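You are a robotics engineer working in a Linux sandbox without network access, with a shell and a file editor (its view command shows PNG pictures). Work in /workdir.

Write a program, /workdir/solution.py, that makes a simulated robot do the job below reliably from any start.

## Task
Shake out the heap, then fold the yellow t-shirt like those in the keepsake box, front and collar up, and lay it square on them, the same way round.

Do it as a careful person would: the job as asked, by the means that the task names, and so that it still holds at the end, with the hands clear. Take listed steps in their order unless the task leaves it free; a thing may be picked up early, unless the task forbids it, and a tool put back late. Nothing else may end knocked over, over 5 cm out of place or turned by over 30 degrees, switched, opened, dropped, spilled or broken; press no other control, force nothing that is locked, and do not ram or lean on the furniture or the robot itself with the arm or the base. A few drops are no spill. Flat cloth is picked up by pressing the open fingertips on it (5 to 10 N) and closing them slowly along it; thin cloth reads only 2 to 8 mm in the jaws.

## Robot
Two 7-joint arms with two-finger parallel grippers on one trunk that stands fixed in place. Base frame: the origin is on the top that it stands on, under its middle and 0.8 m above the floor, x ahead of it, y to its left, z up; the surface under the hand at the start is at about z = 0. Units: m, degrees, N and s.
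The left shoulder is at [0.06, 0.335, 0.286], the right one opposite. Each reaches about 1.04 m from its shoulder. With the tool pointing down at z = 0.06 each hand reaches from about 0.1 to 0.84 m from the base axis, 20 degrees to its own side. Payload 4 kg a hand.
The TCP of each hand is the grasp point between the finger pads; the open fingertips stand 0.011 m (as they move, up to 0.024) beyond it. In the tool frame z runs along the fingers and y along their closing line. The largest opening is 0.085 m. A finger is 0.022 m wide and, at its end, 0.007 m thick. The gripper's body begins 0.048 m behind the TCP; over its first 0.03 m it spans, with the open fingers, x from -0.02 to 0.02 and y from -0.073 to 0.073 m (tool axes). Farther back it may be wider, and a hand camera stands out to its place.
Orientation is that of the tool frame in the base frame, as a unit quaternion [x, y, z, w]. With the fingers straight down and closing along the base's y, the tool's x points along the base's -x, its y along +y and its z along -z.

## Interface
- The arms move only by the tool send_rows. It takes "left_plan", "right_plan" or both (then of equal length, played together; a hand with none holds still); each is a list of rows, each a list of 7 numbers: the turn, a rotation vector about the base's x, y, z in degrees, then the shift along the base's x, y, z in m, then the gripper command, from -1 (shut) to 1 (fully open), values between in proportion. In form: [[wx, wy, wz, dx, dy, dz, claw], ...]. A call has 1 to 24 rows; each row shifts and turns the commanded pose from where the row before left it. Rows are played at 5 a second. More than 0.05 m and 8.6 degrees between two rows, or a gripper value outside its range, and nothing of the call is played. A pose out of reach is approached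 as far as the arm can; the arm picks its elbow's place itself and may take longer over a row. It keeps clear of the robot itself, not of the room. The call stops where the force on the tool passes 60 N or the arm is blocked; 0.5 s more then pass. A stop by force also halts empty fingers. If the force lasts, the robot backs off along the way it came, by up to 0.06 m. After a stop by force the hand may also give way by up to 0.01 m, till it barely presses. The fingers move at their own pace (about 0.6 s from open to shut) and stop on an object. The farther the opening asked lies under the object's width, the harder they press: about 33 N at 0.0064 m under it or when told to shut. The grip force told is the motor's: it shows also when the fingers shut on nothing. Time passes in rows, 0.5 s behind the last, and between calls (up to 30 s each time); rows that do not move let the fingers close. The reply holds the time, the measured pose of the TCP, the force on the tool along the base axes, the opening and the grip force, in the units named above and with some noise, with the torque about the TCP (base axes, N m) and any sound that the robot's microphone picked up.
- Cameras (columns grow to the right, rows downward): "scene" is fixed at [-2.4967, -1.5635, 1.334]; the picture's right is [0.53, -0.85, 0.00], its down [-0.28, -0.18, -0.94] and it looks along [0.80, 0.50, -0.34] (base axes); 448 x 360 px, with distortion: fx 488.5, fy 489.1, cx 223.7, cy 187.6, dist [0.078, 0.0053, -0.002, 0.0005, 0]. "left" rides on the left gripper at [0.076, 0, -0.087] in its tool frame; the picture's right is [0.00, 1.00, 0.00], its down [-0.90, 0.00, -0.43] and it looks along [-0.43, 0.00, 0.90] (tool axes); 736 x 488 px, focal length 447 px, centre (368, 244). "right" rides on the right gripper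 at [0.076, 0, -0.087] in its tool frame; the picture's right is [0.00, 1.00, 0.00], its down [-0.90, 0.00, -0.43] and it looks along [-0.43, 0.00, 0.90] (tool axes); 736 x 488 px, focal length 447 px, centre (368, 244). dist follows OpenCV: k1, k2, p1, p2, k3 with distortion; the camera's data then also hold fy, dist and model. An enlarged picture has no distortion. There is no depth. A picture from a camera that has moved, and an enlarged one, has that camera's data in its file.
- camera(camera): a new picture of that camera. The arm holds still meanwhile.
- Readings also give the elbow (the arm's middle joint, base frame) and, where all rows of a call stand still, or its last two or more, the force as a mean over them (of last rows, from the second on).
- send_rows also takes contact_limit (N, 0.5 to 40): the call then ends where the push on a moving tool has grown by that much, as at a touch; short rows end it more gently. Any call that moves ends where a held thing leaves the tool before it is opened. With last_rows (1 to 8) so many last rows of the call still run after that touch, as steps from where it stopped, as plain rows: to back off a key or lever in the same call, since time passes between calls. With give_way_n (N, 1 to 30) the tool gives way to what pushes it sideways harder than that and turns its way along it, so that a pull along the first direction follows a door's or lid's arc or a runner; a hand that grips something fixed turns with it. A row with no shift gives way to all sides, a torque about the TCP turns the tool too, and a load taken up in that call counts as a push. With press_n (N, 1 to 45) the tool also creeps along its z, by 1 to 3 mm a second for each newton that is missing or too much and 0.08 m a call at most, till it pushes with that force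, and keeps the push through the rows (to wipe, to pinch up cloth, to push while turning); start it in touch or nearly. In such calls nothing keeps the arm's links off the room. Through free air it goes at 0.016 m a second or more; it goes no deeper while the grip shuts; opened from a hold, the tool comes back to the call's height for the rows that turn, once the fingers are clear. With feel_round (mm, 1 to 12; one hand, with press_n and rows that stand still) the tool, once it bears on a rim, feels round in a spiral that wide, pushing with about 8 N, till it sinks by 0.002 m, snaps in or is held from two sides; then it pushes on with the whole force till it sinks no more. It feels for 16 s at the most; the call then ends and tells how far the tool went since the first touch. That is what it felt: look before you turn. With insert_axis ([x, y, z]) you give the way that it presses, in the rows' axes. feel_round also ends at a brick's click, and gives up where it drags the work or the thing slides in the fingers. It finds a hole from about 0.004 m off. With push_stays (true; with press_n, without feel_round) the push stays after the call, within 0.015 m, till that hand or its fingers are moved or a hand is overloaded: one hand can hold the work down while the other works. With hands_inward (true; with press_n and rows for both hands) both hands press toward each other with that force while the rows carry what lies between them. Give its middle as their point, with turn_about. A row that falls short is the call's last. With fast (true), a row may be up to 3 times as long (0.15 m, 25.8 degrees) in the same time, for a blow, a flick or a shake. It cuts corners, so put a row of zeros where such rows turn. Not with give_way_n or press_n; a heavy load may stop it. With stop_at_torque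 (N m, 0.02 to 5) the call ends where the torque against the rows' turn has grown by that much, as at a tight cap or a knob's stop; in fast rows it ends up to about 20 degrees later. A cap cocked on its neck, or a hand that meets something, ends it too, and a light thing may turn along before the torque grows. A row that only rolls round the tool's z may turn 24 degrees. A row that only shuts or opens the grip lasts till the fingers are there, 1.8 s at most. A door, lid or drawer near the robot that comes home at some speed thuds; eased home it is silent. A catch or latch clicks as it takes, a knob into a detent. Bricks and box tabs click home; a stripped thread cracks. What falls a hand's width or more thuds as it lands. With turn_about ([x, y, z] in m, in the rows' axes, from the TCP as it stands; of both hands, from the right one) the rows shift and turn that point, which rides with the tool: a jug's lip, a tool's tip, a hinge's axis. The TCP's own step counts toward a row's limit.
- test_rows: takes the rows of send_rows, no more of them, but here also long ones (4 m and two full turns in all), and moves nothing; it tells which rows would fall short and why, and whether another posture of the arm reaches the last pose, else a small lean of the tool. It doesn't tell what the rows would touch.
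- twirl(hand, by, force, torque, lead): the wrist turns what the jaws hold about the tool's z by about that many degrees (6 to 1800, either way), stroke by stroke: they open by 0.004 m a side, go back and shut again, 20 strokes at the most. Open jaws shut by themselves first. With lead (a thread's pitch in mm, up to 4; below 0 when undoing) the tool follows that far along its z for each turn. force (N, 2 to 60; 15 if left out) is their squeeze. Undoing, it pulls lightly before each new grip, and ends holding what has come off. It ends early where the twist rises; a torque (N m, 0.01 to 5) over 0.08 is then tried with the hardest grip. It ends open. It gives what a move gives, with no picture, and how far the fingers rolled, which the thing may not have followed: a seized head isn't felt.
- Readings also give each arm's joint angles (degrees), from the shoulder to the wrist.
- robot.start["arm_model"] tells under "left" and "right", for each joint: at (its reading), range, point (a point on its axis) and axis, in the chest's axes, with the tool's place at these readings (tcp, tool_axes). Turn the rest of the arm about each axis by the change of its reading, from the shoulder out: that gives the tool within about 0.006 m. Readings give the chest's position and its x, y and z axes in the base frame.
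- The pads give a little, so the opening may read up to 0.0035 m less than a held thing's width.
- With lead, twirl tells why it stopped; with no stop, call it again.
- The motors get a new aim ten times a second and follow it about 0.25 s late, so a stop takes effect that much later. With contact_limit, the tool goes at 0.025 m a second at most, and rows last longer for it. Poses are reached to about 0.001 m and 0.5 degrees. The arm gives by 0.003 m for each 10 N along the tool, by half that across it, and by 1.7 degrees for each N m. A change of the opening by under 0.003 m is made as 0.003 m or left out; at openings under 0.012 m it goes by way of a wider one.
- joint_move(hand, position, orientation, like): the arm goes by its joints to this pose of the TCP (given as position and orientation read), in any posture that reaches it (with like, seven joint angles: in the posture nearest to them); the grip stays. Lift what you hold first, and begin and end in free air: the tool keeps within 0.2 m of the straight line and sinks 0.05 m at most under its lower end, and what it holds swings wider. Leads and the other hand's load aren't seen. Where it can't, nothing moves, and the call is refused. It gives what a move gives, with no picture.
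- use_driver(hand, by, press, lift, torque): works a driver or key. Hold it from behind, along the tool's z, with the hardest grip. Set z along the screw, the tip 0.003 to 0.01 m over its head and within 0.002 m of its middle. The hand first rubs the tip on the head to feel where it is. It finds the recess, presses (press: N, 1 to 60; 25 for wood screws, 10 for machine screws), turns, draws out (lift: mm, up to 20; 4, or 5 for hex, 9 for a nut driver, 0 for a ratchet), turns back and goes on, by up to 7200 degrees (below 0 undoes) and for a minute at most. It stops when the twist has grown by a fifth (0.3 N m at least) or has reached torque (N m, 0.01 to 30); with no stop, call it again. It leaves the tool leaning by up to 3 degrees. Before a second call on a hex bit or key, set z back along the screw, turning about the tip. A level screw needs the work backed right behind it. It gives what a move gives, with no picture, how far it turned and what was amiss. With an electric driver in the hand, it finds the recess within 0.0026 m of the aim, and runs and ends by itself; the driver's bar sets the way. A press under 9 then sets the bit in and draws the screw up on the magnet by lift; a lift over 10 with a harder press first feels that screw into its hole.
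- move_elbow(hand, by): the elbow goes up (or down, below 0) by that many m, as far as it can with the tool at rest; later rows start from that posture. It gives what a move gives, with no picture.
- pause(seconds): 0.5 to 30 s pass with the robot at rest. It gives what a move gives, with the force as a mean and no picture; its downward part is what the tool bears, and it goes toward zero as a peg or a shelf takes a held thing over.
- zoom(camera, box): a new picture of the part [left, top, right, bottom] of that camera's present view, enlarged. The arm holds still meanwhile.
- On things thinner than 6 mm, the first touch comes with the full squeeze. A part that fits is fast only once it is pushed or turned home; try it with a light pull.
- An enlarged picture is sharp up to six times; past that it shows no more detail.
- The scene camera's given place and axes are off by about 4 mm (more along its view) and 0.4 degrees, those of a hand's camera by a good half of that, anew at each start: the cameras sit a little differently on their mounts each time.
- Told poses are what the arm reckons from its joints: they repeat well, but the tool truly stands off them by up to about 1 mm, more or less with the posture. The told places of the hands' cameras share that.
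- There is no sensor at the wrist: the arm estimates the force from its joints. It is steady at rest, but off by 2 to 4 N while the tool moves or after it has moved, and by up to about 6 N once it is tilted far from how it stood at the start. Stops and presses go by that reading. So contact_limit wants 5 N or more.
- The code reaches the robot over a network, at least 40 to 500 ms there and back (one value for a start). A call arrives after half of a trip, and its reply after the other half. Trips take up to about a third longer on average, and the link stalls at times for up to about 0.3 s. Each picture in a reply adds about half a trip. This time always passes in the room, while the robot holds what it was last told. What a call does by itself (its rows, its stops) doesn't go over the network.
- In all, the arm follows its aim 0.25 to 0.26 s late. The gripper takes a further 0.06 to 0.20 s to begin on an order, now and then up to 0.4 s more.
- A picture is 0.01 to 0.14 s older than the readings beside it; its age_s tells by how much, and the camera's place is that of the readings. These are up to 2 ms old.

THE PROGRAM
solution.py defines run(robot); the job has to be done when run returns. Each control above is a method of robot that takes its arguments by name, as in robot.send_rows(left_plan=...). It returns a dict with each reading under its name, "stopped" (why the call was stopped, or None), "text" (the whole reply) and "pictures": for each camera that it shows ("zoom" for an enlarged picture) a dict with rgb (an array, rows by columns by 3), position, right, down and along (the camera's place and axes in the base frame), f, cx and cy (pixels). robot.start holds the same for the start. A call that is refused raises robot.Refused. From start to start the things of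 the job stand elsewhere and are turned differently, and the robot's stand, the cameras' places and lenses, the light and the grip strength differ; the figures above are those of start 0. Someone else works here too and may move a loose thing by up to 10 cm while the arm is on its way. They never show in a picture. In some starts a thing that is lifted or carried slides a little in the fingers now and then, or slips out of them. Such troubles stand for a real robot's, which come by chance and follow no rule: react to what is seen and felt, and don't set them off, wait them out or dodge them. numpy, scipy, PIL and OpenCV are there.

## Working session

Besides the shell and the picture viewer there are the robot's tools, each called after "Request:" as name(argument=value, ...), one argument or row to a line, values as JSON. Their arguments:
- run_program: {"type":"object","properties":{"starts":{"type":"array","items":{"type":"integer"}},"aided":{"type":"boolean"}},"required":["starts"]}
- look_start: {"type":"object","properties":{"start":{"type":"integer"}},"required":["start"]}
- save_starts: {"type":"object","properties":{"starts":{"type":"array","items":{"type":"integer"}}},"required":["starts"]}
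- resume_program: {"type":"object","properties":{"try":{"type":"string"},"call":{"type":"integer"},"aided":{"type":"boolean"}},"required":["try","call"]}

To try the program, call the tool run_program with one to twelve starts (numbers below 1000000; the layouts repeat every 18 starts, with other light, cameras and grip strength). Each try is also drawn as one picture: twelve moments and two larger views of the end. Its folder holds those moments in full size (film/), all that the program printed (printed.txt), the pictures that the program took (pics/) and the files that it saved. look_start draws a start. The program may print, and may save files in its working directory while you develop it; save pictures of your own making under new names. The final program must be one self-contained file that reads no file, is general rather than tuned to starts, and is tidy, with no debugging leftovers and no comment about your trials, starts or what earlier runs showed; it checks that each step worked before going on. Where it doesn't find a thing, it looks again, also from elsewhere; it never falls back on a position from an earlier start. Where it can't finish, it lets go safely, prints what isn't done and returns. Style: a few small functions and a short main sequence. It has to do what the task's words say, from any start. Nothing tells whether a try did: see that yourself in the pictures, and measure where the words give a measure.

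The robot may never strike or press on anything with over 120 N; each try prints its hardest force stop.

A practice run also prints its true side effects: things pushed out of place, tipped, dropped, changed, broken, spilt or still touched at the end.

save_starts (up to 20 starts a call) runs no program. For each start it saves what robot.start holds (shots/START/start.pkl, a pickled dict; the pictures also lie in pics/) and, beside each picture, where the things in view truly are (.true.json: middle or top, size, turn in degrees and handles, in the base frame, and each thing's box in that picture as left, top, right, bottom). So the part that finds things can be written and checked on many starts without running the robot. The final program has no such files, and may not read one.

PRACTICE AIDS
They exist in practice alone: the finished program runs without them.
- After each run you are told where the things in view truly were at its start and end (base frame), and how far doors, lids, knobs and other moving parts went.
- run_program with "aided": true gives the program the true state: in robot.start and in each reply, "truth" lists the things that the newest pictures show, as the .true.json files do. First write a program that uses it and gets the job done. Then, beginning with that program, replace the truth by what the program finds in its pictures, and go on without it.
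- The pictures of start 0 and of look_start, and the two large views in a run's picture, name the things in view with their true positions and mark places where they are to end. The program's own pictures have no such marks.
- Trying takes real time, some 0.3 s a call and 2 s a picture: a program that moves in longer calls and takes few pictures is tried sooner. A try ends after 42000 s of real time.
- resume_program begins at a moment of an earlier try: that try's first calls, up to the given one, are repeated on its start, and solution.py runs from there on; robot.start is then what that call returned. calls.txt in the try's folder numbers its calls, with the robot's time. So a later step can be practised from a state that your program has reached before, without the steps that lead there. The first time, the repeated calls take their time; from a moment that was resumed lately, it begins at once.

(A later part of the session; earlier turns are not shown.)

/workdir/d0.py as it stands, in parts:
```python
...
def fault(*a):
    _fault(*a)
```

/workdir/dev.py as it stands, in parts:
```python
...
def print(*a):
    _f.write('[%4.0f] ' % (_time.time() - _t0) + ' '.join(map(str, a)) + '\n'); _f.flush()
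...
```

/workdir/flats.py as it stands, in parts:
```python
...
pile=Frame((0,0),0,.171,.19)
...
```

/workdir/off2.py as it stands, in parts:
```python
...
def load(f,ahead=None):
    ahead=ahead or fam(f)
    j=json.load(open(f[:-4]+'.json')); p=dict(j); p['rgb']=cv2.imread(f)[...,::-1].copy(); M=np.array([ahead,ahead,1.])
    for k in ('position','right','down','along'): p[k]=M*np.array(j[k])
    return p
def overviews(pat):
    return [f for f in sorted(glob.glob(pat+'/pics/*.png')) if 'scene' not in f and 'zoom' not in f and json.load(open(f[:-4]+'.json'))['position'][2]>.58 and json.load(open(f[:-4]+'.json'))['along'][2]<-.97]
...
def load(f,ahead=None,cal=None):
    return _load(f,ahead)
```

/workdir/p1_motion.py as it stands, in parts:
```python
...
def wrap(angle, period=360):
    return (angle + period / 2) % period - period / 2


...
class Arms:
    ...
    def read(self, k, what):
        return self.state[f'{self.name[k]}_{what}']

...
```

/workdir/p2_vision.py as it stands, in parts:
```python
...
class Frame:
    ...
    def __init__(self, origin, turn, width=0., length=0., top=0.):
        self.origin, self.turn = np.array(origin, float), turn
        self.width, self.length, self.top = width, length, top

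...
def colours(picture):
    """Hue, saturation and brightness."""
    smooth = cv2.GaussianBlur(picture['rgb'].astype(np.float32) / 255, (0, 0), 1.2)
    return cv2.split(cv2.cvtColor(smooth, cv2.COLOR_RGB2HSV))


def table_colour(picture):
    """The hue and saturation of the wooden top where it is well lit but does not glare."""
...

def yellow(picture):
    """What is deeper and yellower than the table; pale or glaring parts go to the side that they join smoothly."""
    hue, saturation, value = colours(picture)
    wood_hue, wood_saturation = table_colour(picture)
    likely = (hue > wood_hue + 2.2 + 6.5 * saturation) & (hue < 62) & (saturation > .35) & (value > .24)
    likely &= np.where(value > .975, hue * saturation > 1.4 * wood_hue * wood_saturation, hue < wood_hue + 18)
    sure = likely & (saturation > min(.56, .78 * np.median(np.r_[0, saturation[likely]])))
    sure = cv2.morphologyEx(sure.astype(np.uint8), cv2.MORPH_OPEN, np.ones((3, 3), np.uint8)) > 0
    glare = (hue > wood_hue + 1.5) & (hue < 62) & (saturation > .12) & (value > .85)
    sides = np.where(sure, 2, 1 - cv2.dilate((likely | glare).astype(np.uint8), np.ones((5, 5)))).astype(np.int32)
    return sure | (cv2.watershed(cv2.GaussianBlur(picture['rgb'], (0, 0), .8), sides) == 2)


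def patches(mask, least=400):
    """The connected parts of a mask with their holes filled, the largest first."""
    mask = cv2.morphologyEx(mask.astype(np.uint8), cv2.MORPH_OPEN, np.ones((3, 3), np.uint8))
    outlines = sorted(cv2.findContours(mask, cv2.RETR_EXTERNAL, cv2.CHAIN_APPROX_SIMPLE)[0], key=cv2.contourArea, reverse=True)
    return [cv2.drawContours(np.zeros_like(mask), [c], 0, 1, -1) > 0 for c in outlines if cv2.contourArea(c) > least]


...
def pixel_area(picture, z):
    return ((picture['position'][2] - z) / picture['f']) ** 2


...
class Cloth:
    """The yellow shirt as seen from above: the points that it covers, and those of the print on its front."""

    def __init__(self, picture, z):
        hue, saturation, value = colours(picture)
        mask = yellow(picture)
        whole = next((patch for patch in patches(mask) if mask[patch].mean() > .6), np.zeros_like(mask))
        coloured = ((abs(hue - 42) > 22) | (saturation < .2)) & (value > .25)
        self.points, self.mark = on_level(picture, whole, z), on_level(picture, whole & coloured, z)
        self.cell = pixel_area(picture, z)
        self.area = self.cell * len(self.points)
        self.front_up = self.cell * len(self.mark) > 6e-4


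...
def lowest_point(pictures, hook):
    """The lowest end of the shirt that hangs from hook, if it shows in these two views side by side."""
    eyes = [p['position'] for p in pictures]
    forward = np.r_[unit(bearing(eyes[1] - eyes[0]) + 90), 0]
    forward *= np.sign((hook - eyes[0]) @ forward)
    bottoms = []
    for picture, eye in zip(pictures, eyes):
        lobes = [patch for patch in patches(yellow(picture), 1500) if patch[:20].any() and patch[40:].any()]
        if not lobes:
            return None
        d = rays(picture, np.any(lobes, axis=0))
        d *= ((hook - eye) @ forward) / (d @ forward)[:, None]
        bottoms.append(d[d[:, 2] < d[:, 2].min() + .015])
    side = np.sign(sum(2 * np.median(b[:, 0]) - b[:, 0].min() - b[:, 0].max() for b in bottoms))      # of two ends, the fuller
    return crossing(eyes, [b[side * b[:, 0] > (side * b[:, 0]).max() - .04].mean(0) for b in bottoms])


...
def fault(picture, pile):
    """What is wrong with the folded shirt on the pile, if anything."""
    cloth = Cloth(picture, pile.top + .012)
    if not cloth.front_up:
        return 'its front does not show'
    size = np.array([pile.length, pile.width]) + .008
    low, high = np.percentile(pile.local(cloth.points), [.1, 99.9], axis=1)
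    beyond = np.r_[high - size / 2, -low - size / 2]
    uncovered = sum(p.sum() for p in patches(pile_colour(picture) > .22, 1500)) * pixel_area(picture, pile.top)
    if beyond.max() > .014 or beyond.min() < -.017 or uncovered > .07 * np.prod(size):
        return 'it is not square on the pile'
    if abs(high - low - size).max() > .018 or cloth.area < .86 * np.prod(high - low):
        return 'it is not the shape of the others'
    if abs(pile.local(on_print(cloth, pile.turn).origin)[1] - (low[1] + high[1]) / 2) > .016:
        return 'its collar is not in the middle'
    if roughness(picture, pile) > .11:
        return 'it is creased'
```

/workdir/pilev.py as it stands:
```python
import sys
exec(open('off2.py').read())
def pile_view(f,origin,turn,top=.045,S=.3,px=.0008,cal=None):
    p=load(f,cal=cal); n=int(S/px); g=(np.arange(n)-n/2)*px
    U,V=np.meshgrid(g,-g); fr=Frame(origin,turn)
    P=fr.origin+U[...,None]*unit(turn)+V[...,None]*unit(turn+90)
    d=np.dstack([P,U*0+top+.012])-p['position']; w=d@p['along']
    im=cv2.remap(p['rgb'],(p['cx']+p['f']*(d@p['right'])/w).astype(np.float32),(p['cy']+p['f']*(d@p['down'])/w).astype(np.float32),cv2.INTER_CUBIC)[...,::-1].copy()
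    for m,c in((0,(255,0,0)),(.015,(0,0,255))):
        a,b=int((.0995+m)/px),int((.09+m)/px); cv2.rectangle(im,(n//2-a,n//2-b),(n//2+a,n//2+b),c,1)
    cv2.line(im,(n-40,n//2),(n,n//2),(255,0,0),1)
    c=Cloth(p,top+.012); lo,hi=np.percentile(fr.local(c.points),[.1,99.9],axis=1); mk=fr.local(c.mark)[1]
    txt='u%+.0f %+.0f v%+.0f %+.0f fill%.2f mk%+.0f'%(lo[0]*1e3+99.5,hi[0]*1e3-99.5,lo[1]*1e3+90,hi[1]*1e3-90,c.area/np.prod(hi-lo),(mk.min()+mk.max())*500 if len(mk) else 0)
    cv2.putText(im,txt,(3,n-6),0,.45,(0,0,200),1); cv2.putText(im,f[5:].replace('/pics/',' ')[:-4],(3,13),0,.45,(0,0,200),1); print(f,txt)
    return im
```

View /workdir/my/a.png

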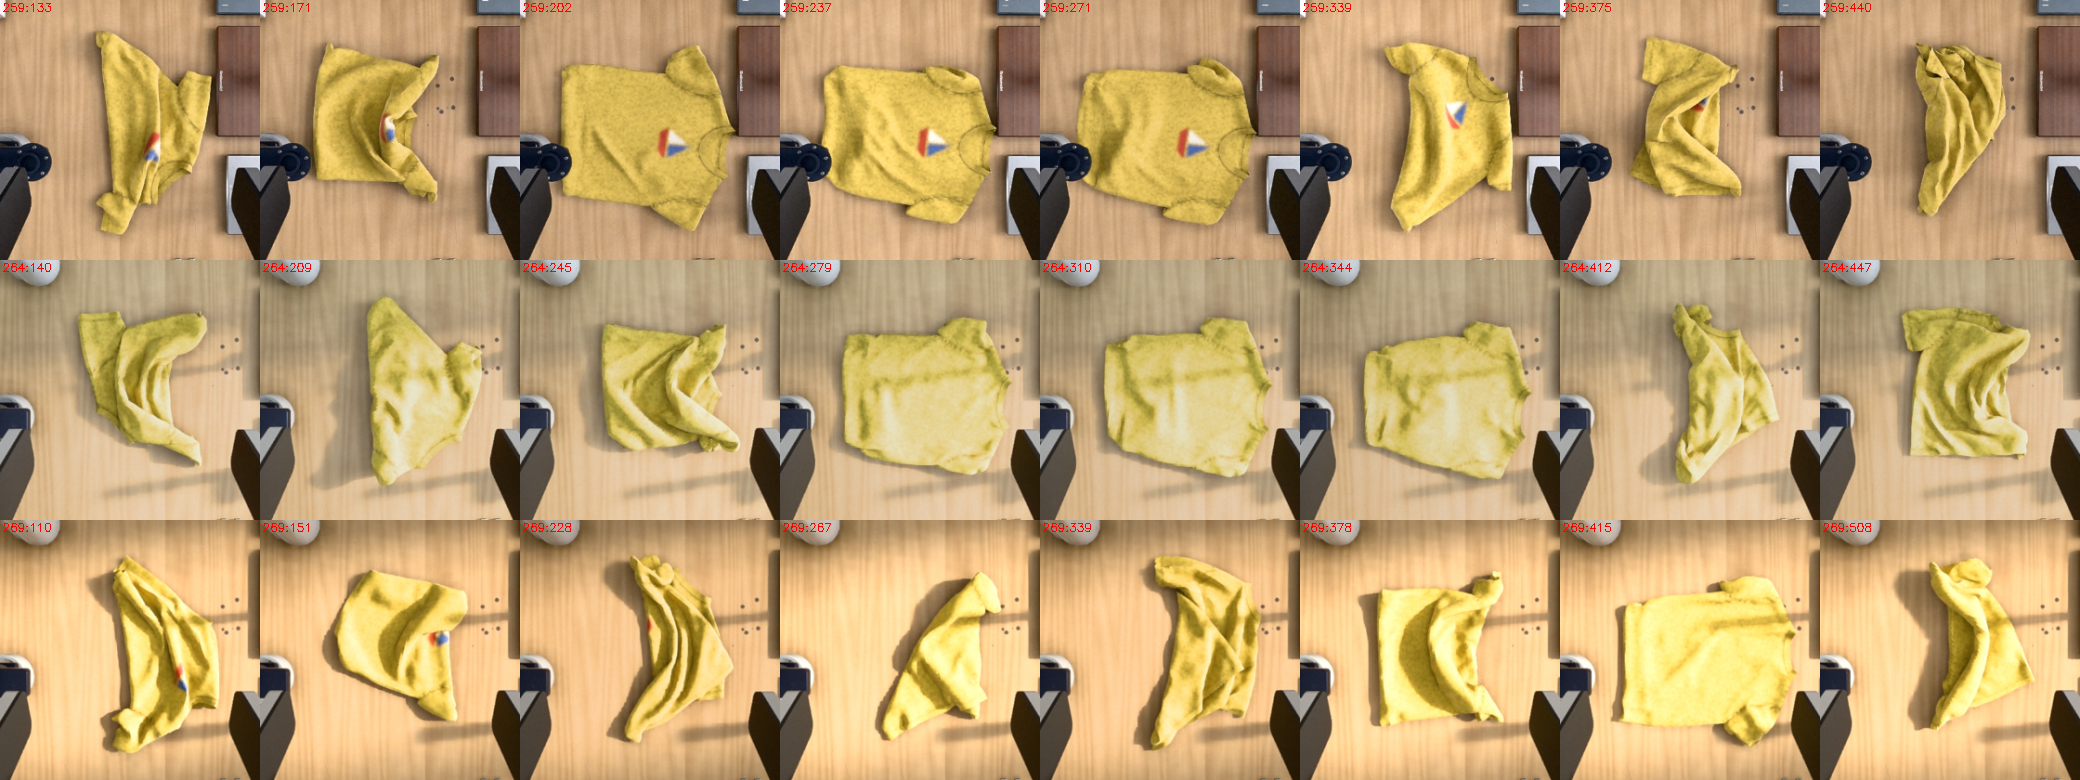

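```bash
cd /workdir
cat off2.py; cat lays.py; cat segchk.py; cat flats.py; cat halves.py
```

```text
import json,glob,sys
exec(open('/workdir/p1_motion.py').read()+open('/workdir/p2_vision.py').read())
np.set_printoptions(precision=3, suppress=True, linewidth=200)
def fam(f):
    import re
    return -1 if int(re.search(r'start(\d+)',f).group(1))%18 in (1,2,3,7,11,14,15) else 1
def load(f,ahead=None):
    ahead=ahead or fam(f)
    j=json.load(open(f[:-4]+'.json')); p=dict(j); p['rgb']=cv2.imread(f)[...,::-1].copy(); M=np.array([ahead,ahead,1.])
    for k in ('position','right','down','along'): p[k]=M*np.array(j[k])
    return p
def overviews(pat):
    return [f for f in sorted(glob.glob(pat+'/pics/*.png')) if 'scene' not in f and 'zoom' not in f and json.load(open(f[:-4]+'.json'))['position'][2]>.58 and json.load(open(f[:-4]+'.json'))['along'][2]<-.97]
_load=load
def load(f,ahead=None,cal=None):
    return _load(f,ahead)
# every lay on the pile in these runs: picture + edge numbers
exec(open('pilev.py').read())
import re
def lays(d):
    near='left' if fam(d)>0 else 'right'
    fs=[f for f in sorted(glob.glob(d+'/pics/*_%s.png'%near),key=lambda f:int(f.split('/')[-1].split('_')[0])) if '/000_' not in f]
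    seen=[]; out=[]
    for f in fs:
        j=json.load(open(f[:-4]+'.json'))
        if j['along'][2]>-.95: continue
        p=load(f); pl=find_pile(p)
        if pl and Cloth(p,.05).area<.01: seen.append((p['position'],pl)); fresh=True
        elif len(seen)>=2 and fresh and Cloth(p,.05).area>.01:
            S=seen[-2:]; rim=crossing([e for e,s in S],[np.r_[s.origin,s.top]-e for e,s in S])
            out.append((f,fs[0],Frame(rim[:2],*np.mean([[s.turn,s.width,s.length] for e,s in S],axis=0),rim[2]+.012))); fresh=False
    return out
if __name__=='__main__':
    ims=[]
    for d in [x for a in sys.argv[1:] for x in sorted(glob.glob('runs/'+a))]:
        for f,cal,pl in lays(d):
            ims.append(pile_view(f,pl.origin,pl.turn,pl.top,S=.27,px=.0009)); p=load(f); c=Cloth(p,pl.top+.012); u,v=pl.local(c.points)
            try: print('    +v',[int(1e3*extent(v,u,x)[1]) for x in (-.08,-.05,0,.05)],'-v',[int(1e3*extent(v,u,x)[0]) for x in (-.08,0,.05)],'rough %.2f'%roughness(p,pl),fault(p,pl))
            except Failed: pass
    n=min(4,len(ims)); ims+=[ims[0]*0]*(-len(ims)%n)
    cv2.imwrite('my/a.png',np.vstack([np.hstack(ims[i:i+n]) for i in range(0,len(ims),n)]))
import json,glob,sys,pickle
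exec(open('off2.py').read())
O={}; exec(open('my/p1_033.py').read()+open('my/p2_033.py').read(),O)
out=[];n=0; mode=sys.argv[1]
for d in [x for a in sys.argv[2:] for x in sorted(glob.glob('runs/'+a))]:
    for side in ('left','right'):
        fs=[x for x in sorted(glob.glob(d+'/pics/*_%s.png'%side),key=lambda f:int(f.split('/')[-1].split('_')[0])) if '/000_' not in x]
        if not fs: continue
        t=O['table_hue'](_load(fs[0]))
        for f in fs[1:]:
            j=json.load(open(f[:-4]+'.json'))
            if (j['along'][2]>-.8)!=(mode=='side') or j['position'][2]<.2: continue
            p=load(f); q=dict(p,table=t); y=yellow(p); b=next((m for m in patches(y) if y[m].mean()>.6),y&False) if mode=='top' else np.any([y&False]+[m for m in patches(y,1500) if m[:20].any() and m[40:].any()],axis=0)
            a=O['shirt_patch'](q) if mode=='top' else ([m for m in O['patches'](O['yellow'](q)) if m[0].any() and m[40].any()]+[b&False])[0]
            if max(a.sum(),b.sum())<(12000 if mode=='top' else 2500): continue
            n+=1; diff=((a&~b).sum() if mode=="side" else (a^b).sum())/max(a.sum(),b.sum())
            if diff>(.025 if mode=="top" else .04) and b.sum()>6000:
                im=p['rgb'][...,::-1].copy()
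                for m,c in ((a,(255,0,0)),(b,(0,0,255))): cv2.drawContours(im,cv2.findContours(m.astype(np.uint8),0,2)[0],-1,c,2)
                im=cv2.resize(im,None,fx=.3,fy=.3,interpolation=cv2.INTER_AREA); cv2.putText(im,f[5:-4].replace('start','').replace('/pics',''),(2,12),0,.4,(0,255,255)); out.append((diff,im))
print(n,len(out))
ims=[i for d,i in sorted(out,key=lambda x:-x[0])][:12]; ims+=[ims[0]*0]*(-len(ims)%6)
cv2.imwrite('my/%s.png'%mode,np.vstack([np.hstack(ims[i:i+6]) for i in range(0,len(ims),6)]))
# flat state before every half fold, in the hem frame, with the pinch places
exec(open('halves.py').read().rsplit("if __name__",1)[0])
pile=Frame((0,0),0,.171,.19)
ims=[]; px=.002
for d in [x for a in sys.argv[1:] for x in sorted(glob.glob('runs/'+a))]:
    ov=sorted(overviews(d),key=num)
    for f,cal,pl in lays(d):
        o=[o for o in ov if num(o)<num(f)][-2]; p=load(o); c=Cloth(p,.006); s=find_hem(c,pile)
        im=rect(p,s,-.02,.38,-.23,.23,px); fold=s.length-pl.length+.001
        sides=extent(*s.local(c.points)[::-1],fold-.03)
        for k in BOTH:
            x,y=int((fold+.02)/px),int((.23-(sides.mean()+k*(np.ptp(sides)/2-.018)))/px); cv2.rectangle(im,(x-7,y-5),(x+7,y+5),(0,0,255))
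        cv2.line(im,(0,115),(200,115),(255,0,0)); cv2.line(im,(10,0),(10,230),(255,0,0))
        cv2.putText(im,d[5:].replace('_start',':')+' '+str(num(f))+' %.1f'%s.turn,(12,12),0,.42,(0,0,255)); ims.append(im)
n=min(6,len(ims)); ims+=[ims[0]*0]*(-len(ims)%n)
cv2.imwrite('my/a.png',np.vstack([np.hstack(ims[i:i+n]) for i in range(0,len(ims),n)]))
# half-folded state before every lay, rectified in its own frame, with the pinch places
exec(open('lays.py').read().split("if __name__")[0])
num=lambda f:int(f.split('/')[-1].split('_')[0])
def rect(p,fr,u0,u1,v0,v1,px,z=.006):
    U,V=np.meshgrid(np.arange(u0,u1,px),np.arange(v1,v0,-px))
    P=fr.origin+U[...,None]*unit(fr.turn)+V[...,None]*unit(fr.turn+90)
    d=np.dstack([P,U*0+z])-p['position']; w=d@p['along']
    return cv2.remap(p['rgb'],(p['cx']+p['f']*(d@p['right'])/w).astype(np.float32),(p['cy']+p['f']*(d@p['down'])/w).astype(np.float32),cv2.INTER_CUBIC)[...,::-1].copy()
if __name__=='__main__':
    ims=[]; px=.0012
    for d in [x for a in sys.argv[1:] for x in sorted(glob.glob('runs/'+a))]:
        ov=sorted(overviews(d),key=num)
        for f,cal,pl in lays(d):
            o=[o for o in ov if num(o)<num(f)][-1]; p=load(o); h=Cloth(p,.006); hf=near_edge(h,0)
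            im=rect(p,hf,-.015,.225,-.23,.23,px)
            ac=hf.local(h.mark)[1]; line=(ac.min()+ac.max())/4-pl.width/2+(-.003 if '034' in d else .002)
            for e in extent(*hf.local(h.points),line)+[.021,-.023]:
                x,y=int((e+.015)/px),int((.23-line)/px); cv2.rectangle(im,(x-9,y-21),(x+9,y+21),(0,0,255))
            cv2.putText(im,d[5:].replace('_start',':')+' '+str(num(f)),(2,12),0,.42,(0,0,255)); ims.append(im)
    n=min(6,len(ims)); ims+=[ims[0]*0]*(-len(ims)%n)
    cv2.imwrite('my/a.png',np.vstack([np.hstack(ims[i:i+n]) for i in range(0,len(ims),n)]))
```

```bash
cd /workdir; cat > markchk.py <<'E'
exec(open('off2.py').read())
import pickle
rows=[]
for d in sorted(glob.glob('runs/02[6-9]_*')+glob.glob('runs/03[2-5]_*')):
    for f in sorted(glob.glob(d+'/pics/*.png')):
        if 'scene' in f or 'zoom' in f or '/000_' in f: continue
        j=json.load(open(f[:-4]+'.json'))
        if j['along'][2]>-.95: continue
        p=load(f); z=.006 if j['position'][2]>.58 else .05
        hue,sat,val=colours(p); m=yellow(p); whole=next((a for a in patches(m) if m[a].mean()>.6),m&False); c=pixel_area(p,z)
        if whole.sum()*c<.02: continue
        old=((abs(hue-42)>22)|(sat<.2))&(val>.25)&whole
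        red=(abs(wrap(hue-42))>22)&(abs(wrap(hue))<25)&(sat>.25)&(val>.25)&whole
        blue=(abs(wrap(hue))>=70)&(sat>.2)&(val>.25)&whole
        rows.append((f,whole.sum()*c,old.sum()*c,red.sum()*c,blue.sum()*c))
pickle.dump(rows,open('my/marks.pkl','wb'))
R=np.array([r[1:] for r in rows])
print(len(R))
for r in rows:
    if (r[2]>6e-4)!=(r[3]+r[4]>4e-4) or r[2]>.0022 or r[3]>.001 or r[4]>.0008: print(r[0][5:],'%.3f old %.1f red %.1f blue %.1f'%(r[1],*(1e4*np.array(r[2:]))))
k=R[:,1]>.0012; print(np.percentile(R[k,1:]*1e4,[2,10,50,90,98],axis=0))
E
python3 markchk.py
```

```text
671
027_start3/pics/164_right.png 0.035 old 22.4 red 6.7 blue 5.4
027_start9/pics/065_right.png 0.056 old 7.5 red 0.8 blue 2.4
029_start110/pics/075_left.png 0.071 old 7.0 red 1.3 blue 1.0
029_start114/pics/138_left.png 0.032 old 22.0 red 7.1 blue 4.6
029_start116/pics/065_right.png 0.054 old 8.5 red 1.3 blue 2.2
029_start116/pics/140_left.png 0.034 old 22.2 red 7.4 blue 4.9
029_start118/pics/066_right.png 0.035 old 8.7 red 0.0 blue 3.0
032_start201/pics/093_left.png 0.073 old 8.3 red 0.0 blue 2.7
032_start202/pics/065_right.png 0.058 old 6.6 red 1.0 blue 2.5
032_start203/pics/258_left.png 0.034 old 22.5 red 7.0 blue 5.5
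033_start216/pics/126_right.png 0.052 old 25.5 red 0.0 blue 0.0
033_start216/pics/191_right.png 0.046 old 13.7 red 2.1 blue 0.5
033_start217/pics/093_left.png 0.073 old 5.6 red 4.2 blue 0.1
033_start218/pics/094_left.png 0.072 old 8.1 red 0.0 blue 2.9
033_start227/pics/075_left.png 0.057 old 9.3 red 1.1 blue 1.2
033_start230/pics/076_left.png 0.058 old 11.7 red 0.0 blue 3.0
033_start230/pics/094_left.png 0.076 old 6.6 red 0.0 blue 1.8
034_start216/pics/083_right.png 0.039 old 16.6 red 0.0 blue 2.6
034_start236/pics/086_left.png 0.067 old 7.5 red 1.6 blue 0.8
034_start239/pics/064_right.png 0.057 old 5.5 red 3.8 blue 0.5
034_start239/pics/083_right.png 0.068 old 6.2 red 3.7 blue 0.0
034_start239/pics/242_right.png 0.063 old 10.0 red 0.5 blue 2.9
034_start245/pics/239_left.png 0.058 old 7.4 red 0.1 blue 2.5
034_start247/pics/074_right.png 0.071 old 9.7 red 1.5 blue 2.4
034_start247/pics/092_right.png 0.072 old 5.3 red 5.3 blue 0.0
034_start248/pics/324_left.png 0.073 old 5.9 red 5.5 blue 0.0
035_start254/pics/076_left.png 0.060 old 8.6 red 0.2 blue 0.2
035_start260/pics/084_right.png 0.080 old 8.3 red 0.0 blue 1.5
035_start264/pics/065_right.png 0.053 old 14.0 red 0.0 blue 0.0
035_start264/pics/083_right.png 0.052 old 10.0 red 0.0 blue 0.0
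035_start264/pics/123_right.png 0.065 old 40.2 red 0.0 blue 0.0
035_start264/pics/139_right.png 0.063 old 13.1 red 0.0 blue 0.0
035_start264/pics/154_right.png 0.100 old 10.9 red 0.0 blue 0.0
035_start264/pics/170_right.png 0.098 old 16.5 red 0.0 blue 0.0
035_start264/pics/184_right.png 0.094 old 18.4 red 0.0 blue 0.0
035_start264/pics/221_right.png 0.051 old 17.8 red 0.0 blue 0.0
035_start264/pics/236_right.png 0.068 old 10.7 red 0.0 blue 0.0
035_start266/pics/076_left.png 0.055 old 10.8 red 0.2 blue 2.8
035_start267/pics/075_left.png 0.057 old 9.1 red 1.6 blue 2.4
[[12.475  0.     0.   ]
 [13.431  4.313  2.12 ]
 [16.906  5.802  3.677]
 [19.799  6.648  4.495]
 [22.019  7.446  4.942]]
```

```bash
cd /workdir; cat > t.py <<'E'
exec(open('off2.py').read())
ims=[]
for f in ['runs/035_start252/pics/137_left.png']+overviews('runs/035_start264')[-3:-2]:
    p=load(f); m=yellow(p); im=p['rgb'][...,::-1].copy(); cv2.drawContours(im,cv2.findContours(m.astype(np.uint8),cv2.RETR_LIST,2)[0],-1,(255,0,0),1); ims.append(im); print(f,table_colour(p))
cv2.imwrite('my/a.png',np.hstack(ims))
E
python3 t.py
```

```text
runs/035_start252/pics/137_left.png (np.float32(31.225119), np.float32(0.3916014))
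runs/035_start264/pics/184_right.png (np.float32(34.030945), np.float32(0.30244812))
```

View /workdir/my/a.png

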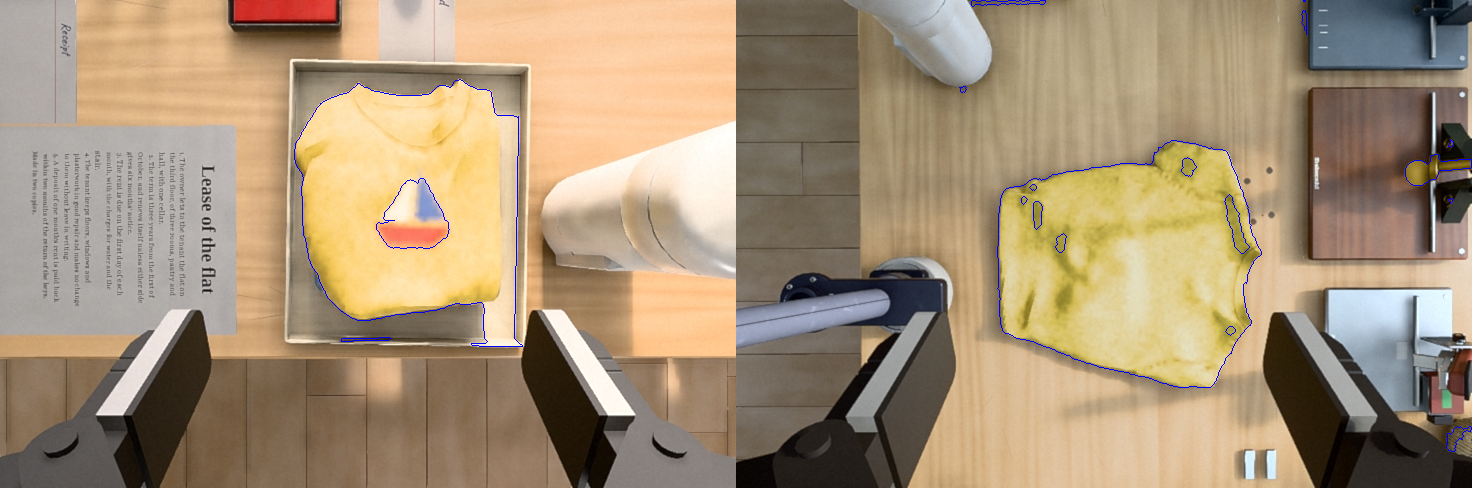

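```bash
cd /workdir; cat > t.py <<'E'
exec(open('off2.py').read())
p=load('runs/035_start252/pics/137_left.png'); h,s,v=colours(p)
for n,(x,y) in dict(floor=(508,200),floor2=(505,325),shirt=(470,200),shirt2=(400,110),shirt3=(490,280),table=(570,120),rim=(526,200)).items(): print(n,p['rgb'][y,x],'%.1f %.2f %.2f'%(h[y,x],s[y,x],v[y,x]))
p=load('runs/035_start264/pics/184_right.png'); h,s,v=colours(p)
for n,(x,y) in dict(g=(390,300),g2=(450,310),t=(540,320),t2=(300,400)).items(): print(n,p['rgb'][y,x],'%.1f %.2f %.2f'%(h[y,x],s[y,x],v[y,x]))
E
python3 t.py
cat > seg2.py <<'E'
# compare yellow() of the working copy with a backup over all saved pictures
exec(open('off2.py').read())
O={}; exec(open('p1_motion.py').read()+open(sys.argv[1]).read(),O)
out=[];n=0
for d in [x for a in sys.argv[2:] for x in sorted(glob.glob('runs/'+a))]:
    for f in sorted(glob.glob(d+'/pics/*.png')):
        if 'scene' in f or 'zoom' in f or '/000_' in f: continue
        j=json.load(open(f[:-4]+'.json')); p=load(f); top=j['along'][2]<-.8
        ab=[]
        for y in (O['yellow'](p),yellow(p)):
            ab.append(next((m for m in patches(y) if y[m].mean()>.6),y&False) if top else np.any([y&False]+[m for m in patches(y,1500) if m[:20].any() and m[40:].any()],axis=0))
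        a,b=ab
        if max(a.sum(),b.sum())<(12000 if top else 2500): continue
        n+=1; diff=(a^b).sum()/max(a.sum(),b.sum())
        if diff>.012:
            im=p['rgb'][...,::-1].copy()
            for m,c in ((a,(255,0,0)),(b,(0,0,255))): cv2.drawContours(im,cv2.findContours(m.astype(np.uint8),0,2)[0],-1,c,2)
            im=cv2.resize(im,None,fx=.4,fy=.4,interpolation=cv2.INTER_AREA); cv2.putText(im,f[5:-4].replace('start','').replace('/pics','')+' %.2f'%diff,(2,12),0,.4,(0,255,255)); out.append((diff,im))
print(n,len(out))
ims=[i for d,i in sorted(out,key=lambda x:-x[0])][:15]; ims+=[ims[0]*0]*(-len(ims)%5)
cv2.imwrite('my/a.png',np.vstack([np.hstack(ims[i:i+5]) for i in range(0,len(ims),5)]))
E
for i in 1 2 3; do cp p${i}_*.py my/p${i}_035.py; done; nproc
```

```text
floor [236 210 171] 36.1 0.27 0.92
floor2 [249 221 183] 34.8 0.26 0.98
shirt [253 214 137] 40.0 0.46 0.99
shirt2 [255 221 165] 38.5 0.35 1.00
shirt3 [255 217 129] 41.9 0.50 1.00
table [255 210 168] 28.9 0.34 1.00
rim [253 228 192] 35.2 0.27 0.91
g [223 210 164] 46.9 0.26 0.88
g2 [231 214 156] 46.4 0.34 0.90
t [53 35  8] 35.5 0.86 0.20
t2 [218 187 148] 33.6 0.32 0.86
2
```

```bash
cd /workdir; python3 - <<'E'
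s=open('p2_vision.py').read()
s=s.replace("glare = (hue > wood_hue + 1.5) & (hue < 62) & (saturation > .12) & (value > .85)","glare = ((hue - wood_hue) * saturation > 1.6) & (hue < 62) & (value > .85)")
s=s.replace("coloured = ((abs(hue - 42) > 22) | (saturation < .2)) & (value > .25)","coloured = (abs(hue - 48) > 28) & (saturation > .22) & (value > .25)")
s=s.replace("self.cell * len(self.mark) > 6e-4","self.cell * len(self.mark) > 2e-4")
open('p2_vision.py','w').write(s)
E
time python3 seg2.py my/p2_035.py '035*' '034_start216' '033_start216' '032_start200' '034_start23*' '034_start24*'
```

```text
616 47
real	1m45.461s
user	1m27.698s
sys	0m24.267s
```

View /workdir/my/a.png

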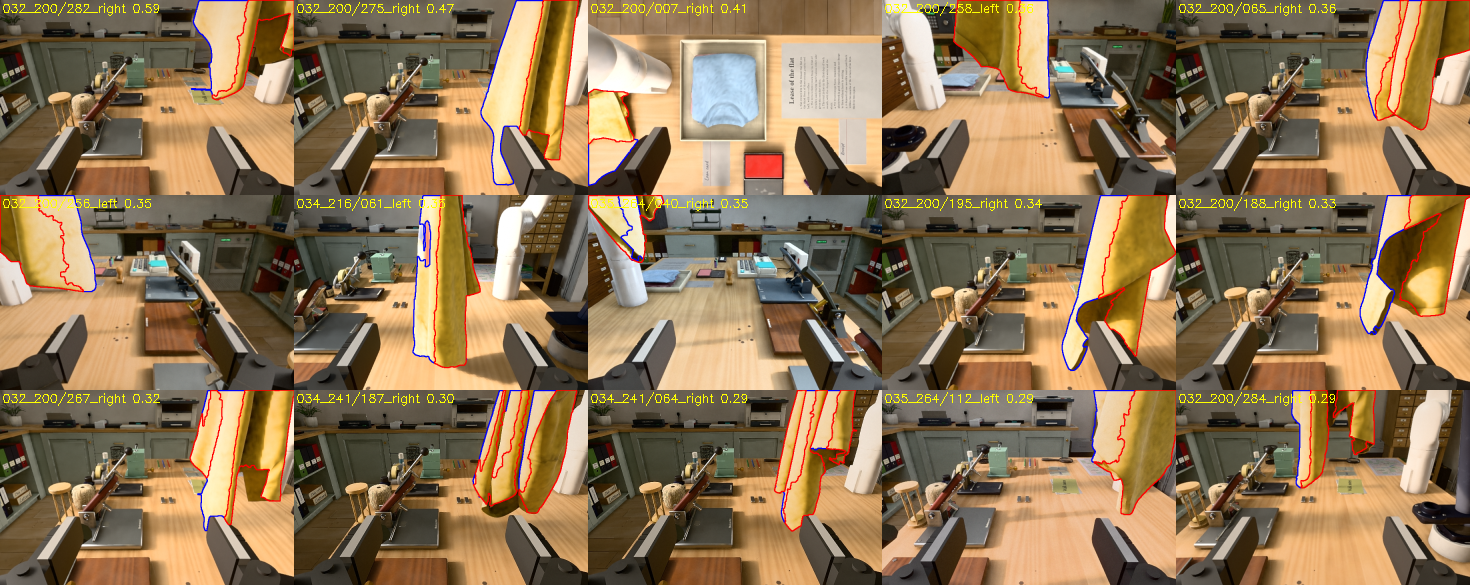

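```bash
cd /workdir; python3 - <<'E'
s=open('p2_vision.py').read()
s=s.replace("glare = ((hue - wood_hue) * saturation > 1.6) & (hue < 62) & (value > .85)","glare = (hue > wood_hue + np.where(value > .98, 1.5, 6)) & (hue < 62) & (saturation > .12) & (value > .85)")
open('p2_vision.py','w').write(s)
E
time python3 seg2.py my/p2_035.py '035*' '034_start216' '033_start216' '032_start200' '034_start23*' '034_start24*'
```

```text
616 35
real	1m45.097s
user	1m29.123s
sys	0m22.577s
```

View /workdir/my/a.png

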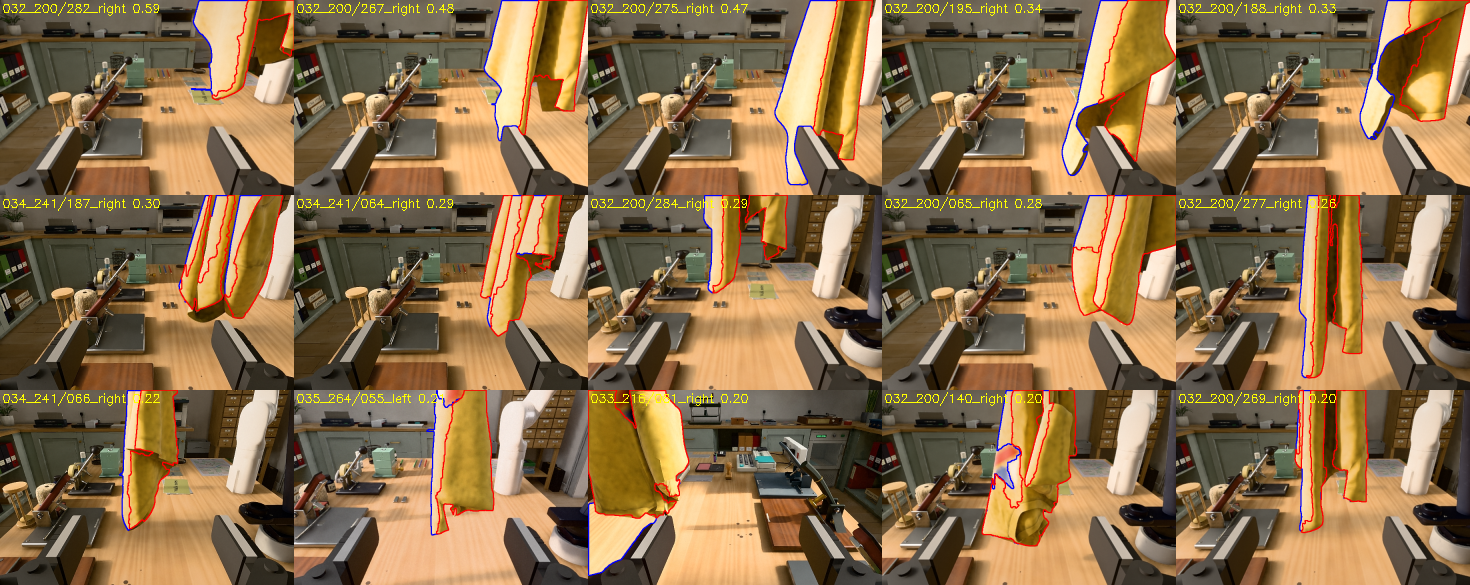

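```bash
cd /workdir; python3 - <<'E'
s=open('p2_vision.py').read()
s=s.replace("glare = (hue > wood_hue + np.where(value > .98, 1.5, 6)) & (hue < 62) & (saturation > .12) & (value > .85)","glare = (hue > wood_hue + margin) & (hue < 62) & (saturation > .12) & (value > .85)")
s=s.replace("def yellow(picture):","def yellow(picture, margin=6.):")
s=s.replace("patches(yellow(picture), 1500) if patch[:20]","patches(yellow(picture, 1.5), 1500) if patch[:20]")
open('p2_vision.py','w').write(s)
s=open('seg2.py').read()
s=s.replace("        ab=[]\n","        ab=[]\n        if j['along'][2]>-.95 or num<12: continue\n").replace("top=j['along'][2]<-.8","top=j['along'][2]<-.8; num=int(f.split('/')[-1].split('_')[0])").replace("diff>.012","diff>.004")
open('seg2.py','w').write(s)
E
time python3 seg2.py my/p2_035.py '035*' '034*' '033*' '032*' '029*'
```

```text
571 22
real	1m55.600s
user	1m37.222s
sys	0m23.875s
```

View /workdir/my/a.png

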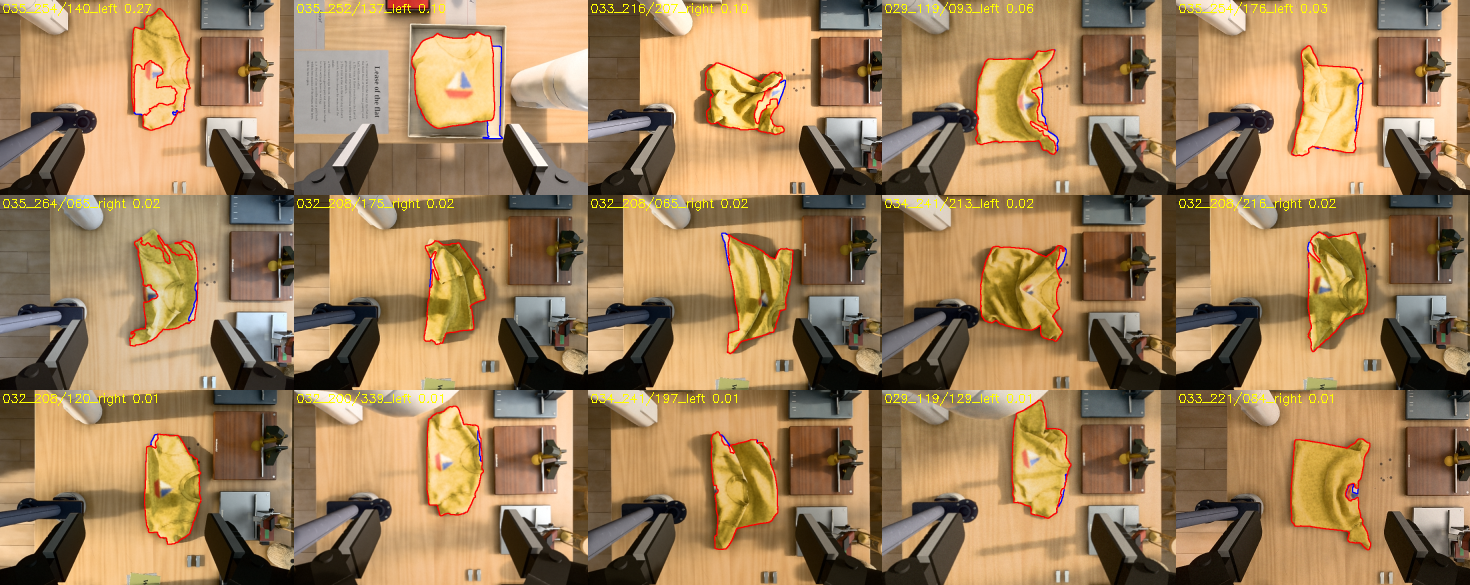

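```bash
cd /workdir; cat > t.py <<'E'
exec(open('off2.py').read())
p=load('runs/035_start254/pics/140_left.png'); h,s,v=colours(p); print(table_colour(p))
m=yellow(p,1.5); im=p['rgb'][...,::-1].copy(); a=im.copy(); cv2.drawContours(im,cv2.findContours(m.astype(np.uint8),cv2.RETR_LIST,2)[0],-1,(255,0,0),1)
H=cv2.applyColorMap(np.clip((h-22)*255/30,0,255).astype(np.uint8),cv2.COLORMAP_JET); S=cv2.applyColorMap(np.clip(s*255/.8,0,255).astype(np.uint8),cv2.COLORMAP_JET)
cv2.imwrite('my/a.png',cv2.resize(np.hstack([x[10:350,290:520] for x in (a,im,H,S)]),None,fx=1.6,fy=1.6))
for n,(x,y) in dict(g=(400,260),g2=(370,250),g3=(380,220),t=(300,260),t2=(480,300),t3=(320,200)).items(): print(n,p['rgb'][y,x],'%.1f %.2f %.2f'%(h[y,x],s[y,x],v[y,x]))
E
python3 t.py
```

```text
(np.float32(29.9213), np.float32(0.4553842))
g [250 202 119] 38.2 0.52 0.97
g2 [253 220 168] 36.4 0.34 0.99
g3 [251 213 155] 36.8 0.39 0.99
t [251 199 153] 28.3 0.40 0.98
t2 [249 199 152] 28.6 0.39 0.97
t3 [153 111  69] 29.8 0.54 0.64
```

View /workdir/my/a.png

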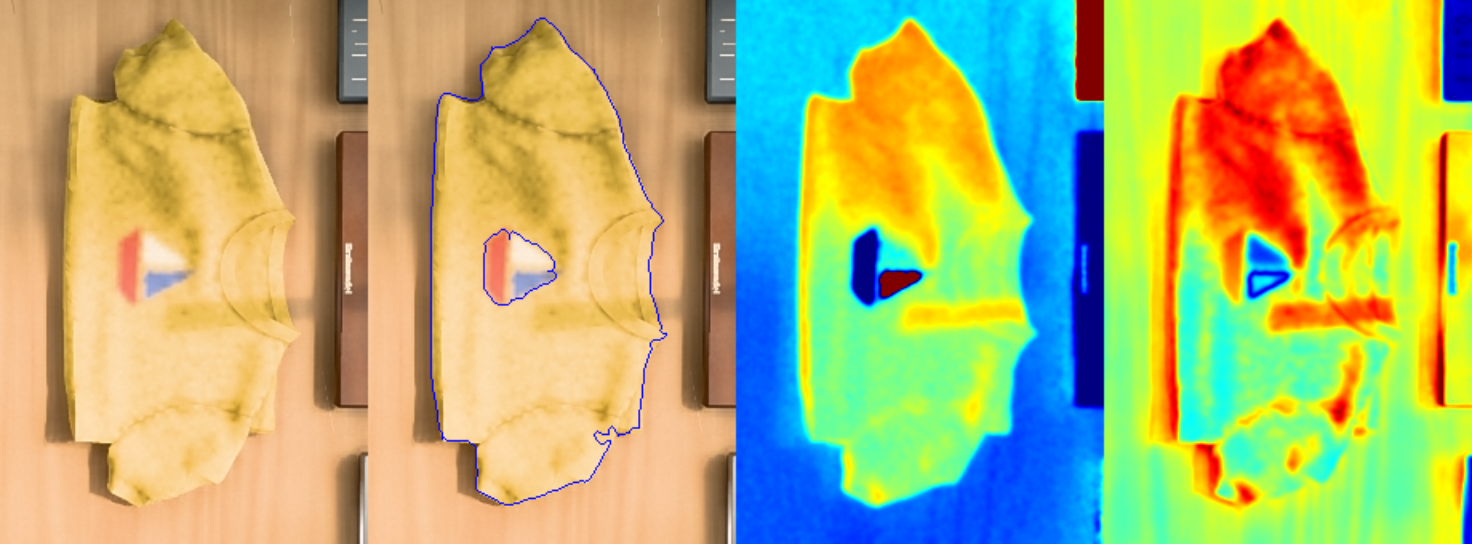

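```bash
cd /workdir; python3 - <<'E'
s=open('p2_vision.py').read()
s=s.replace("def yellow(picture, margin=6.):","def yellow(picture, margin=1.5):")
s=s.replace("patches(yellow(picture, 1.5), 1500) if patch[:20]","patches(yellow(picture), 1500) if patch[:20]")
s=s.replace("""    def __init__(self, picture, z):
        hue, saturation, value = colours(picture)
        mask = yellow(picture)""","""    def __init__(self, picture, z, margin=1.5):
        hue, saturation, value = colours(picture)
        mask = yellow(picture, margin)""")
s=s.replace("cloth = Cloth(picture, pile.top + .012)","cloth = Cloth(picture, pile.top + .012, 5)")
open('p2_vision.py','w').write(s)
E
python3 lays.py '035_start252'; python3 flats.py '035*'; cp my/a.png my/b.png; python3 halves.py '035*'
```

```text
runs/035_start252/pics/137_left.png u-28 +2 v-10 +4 fill0.81 mk-7
    +v [71, 84, 89, 95] -v [-97, -99, -100] rough 0.08 None
```

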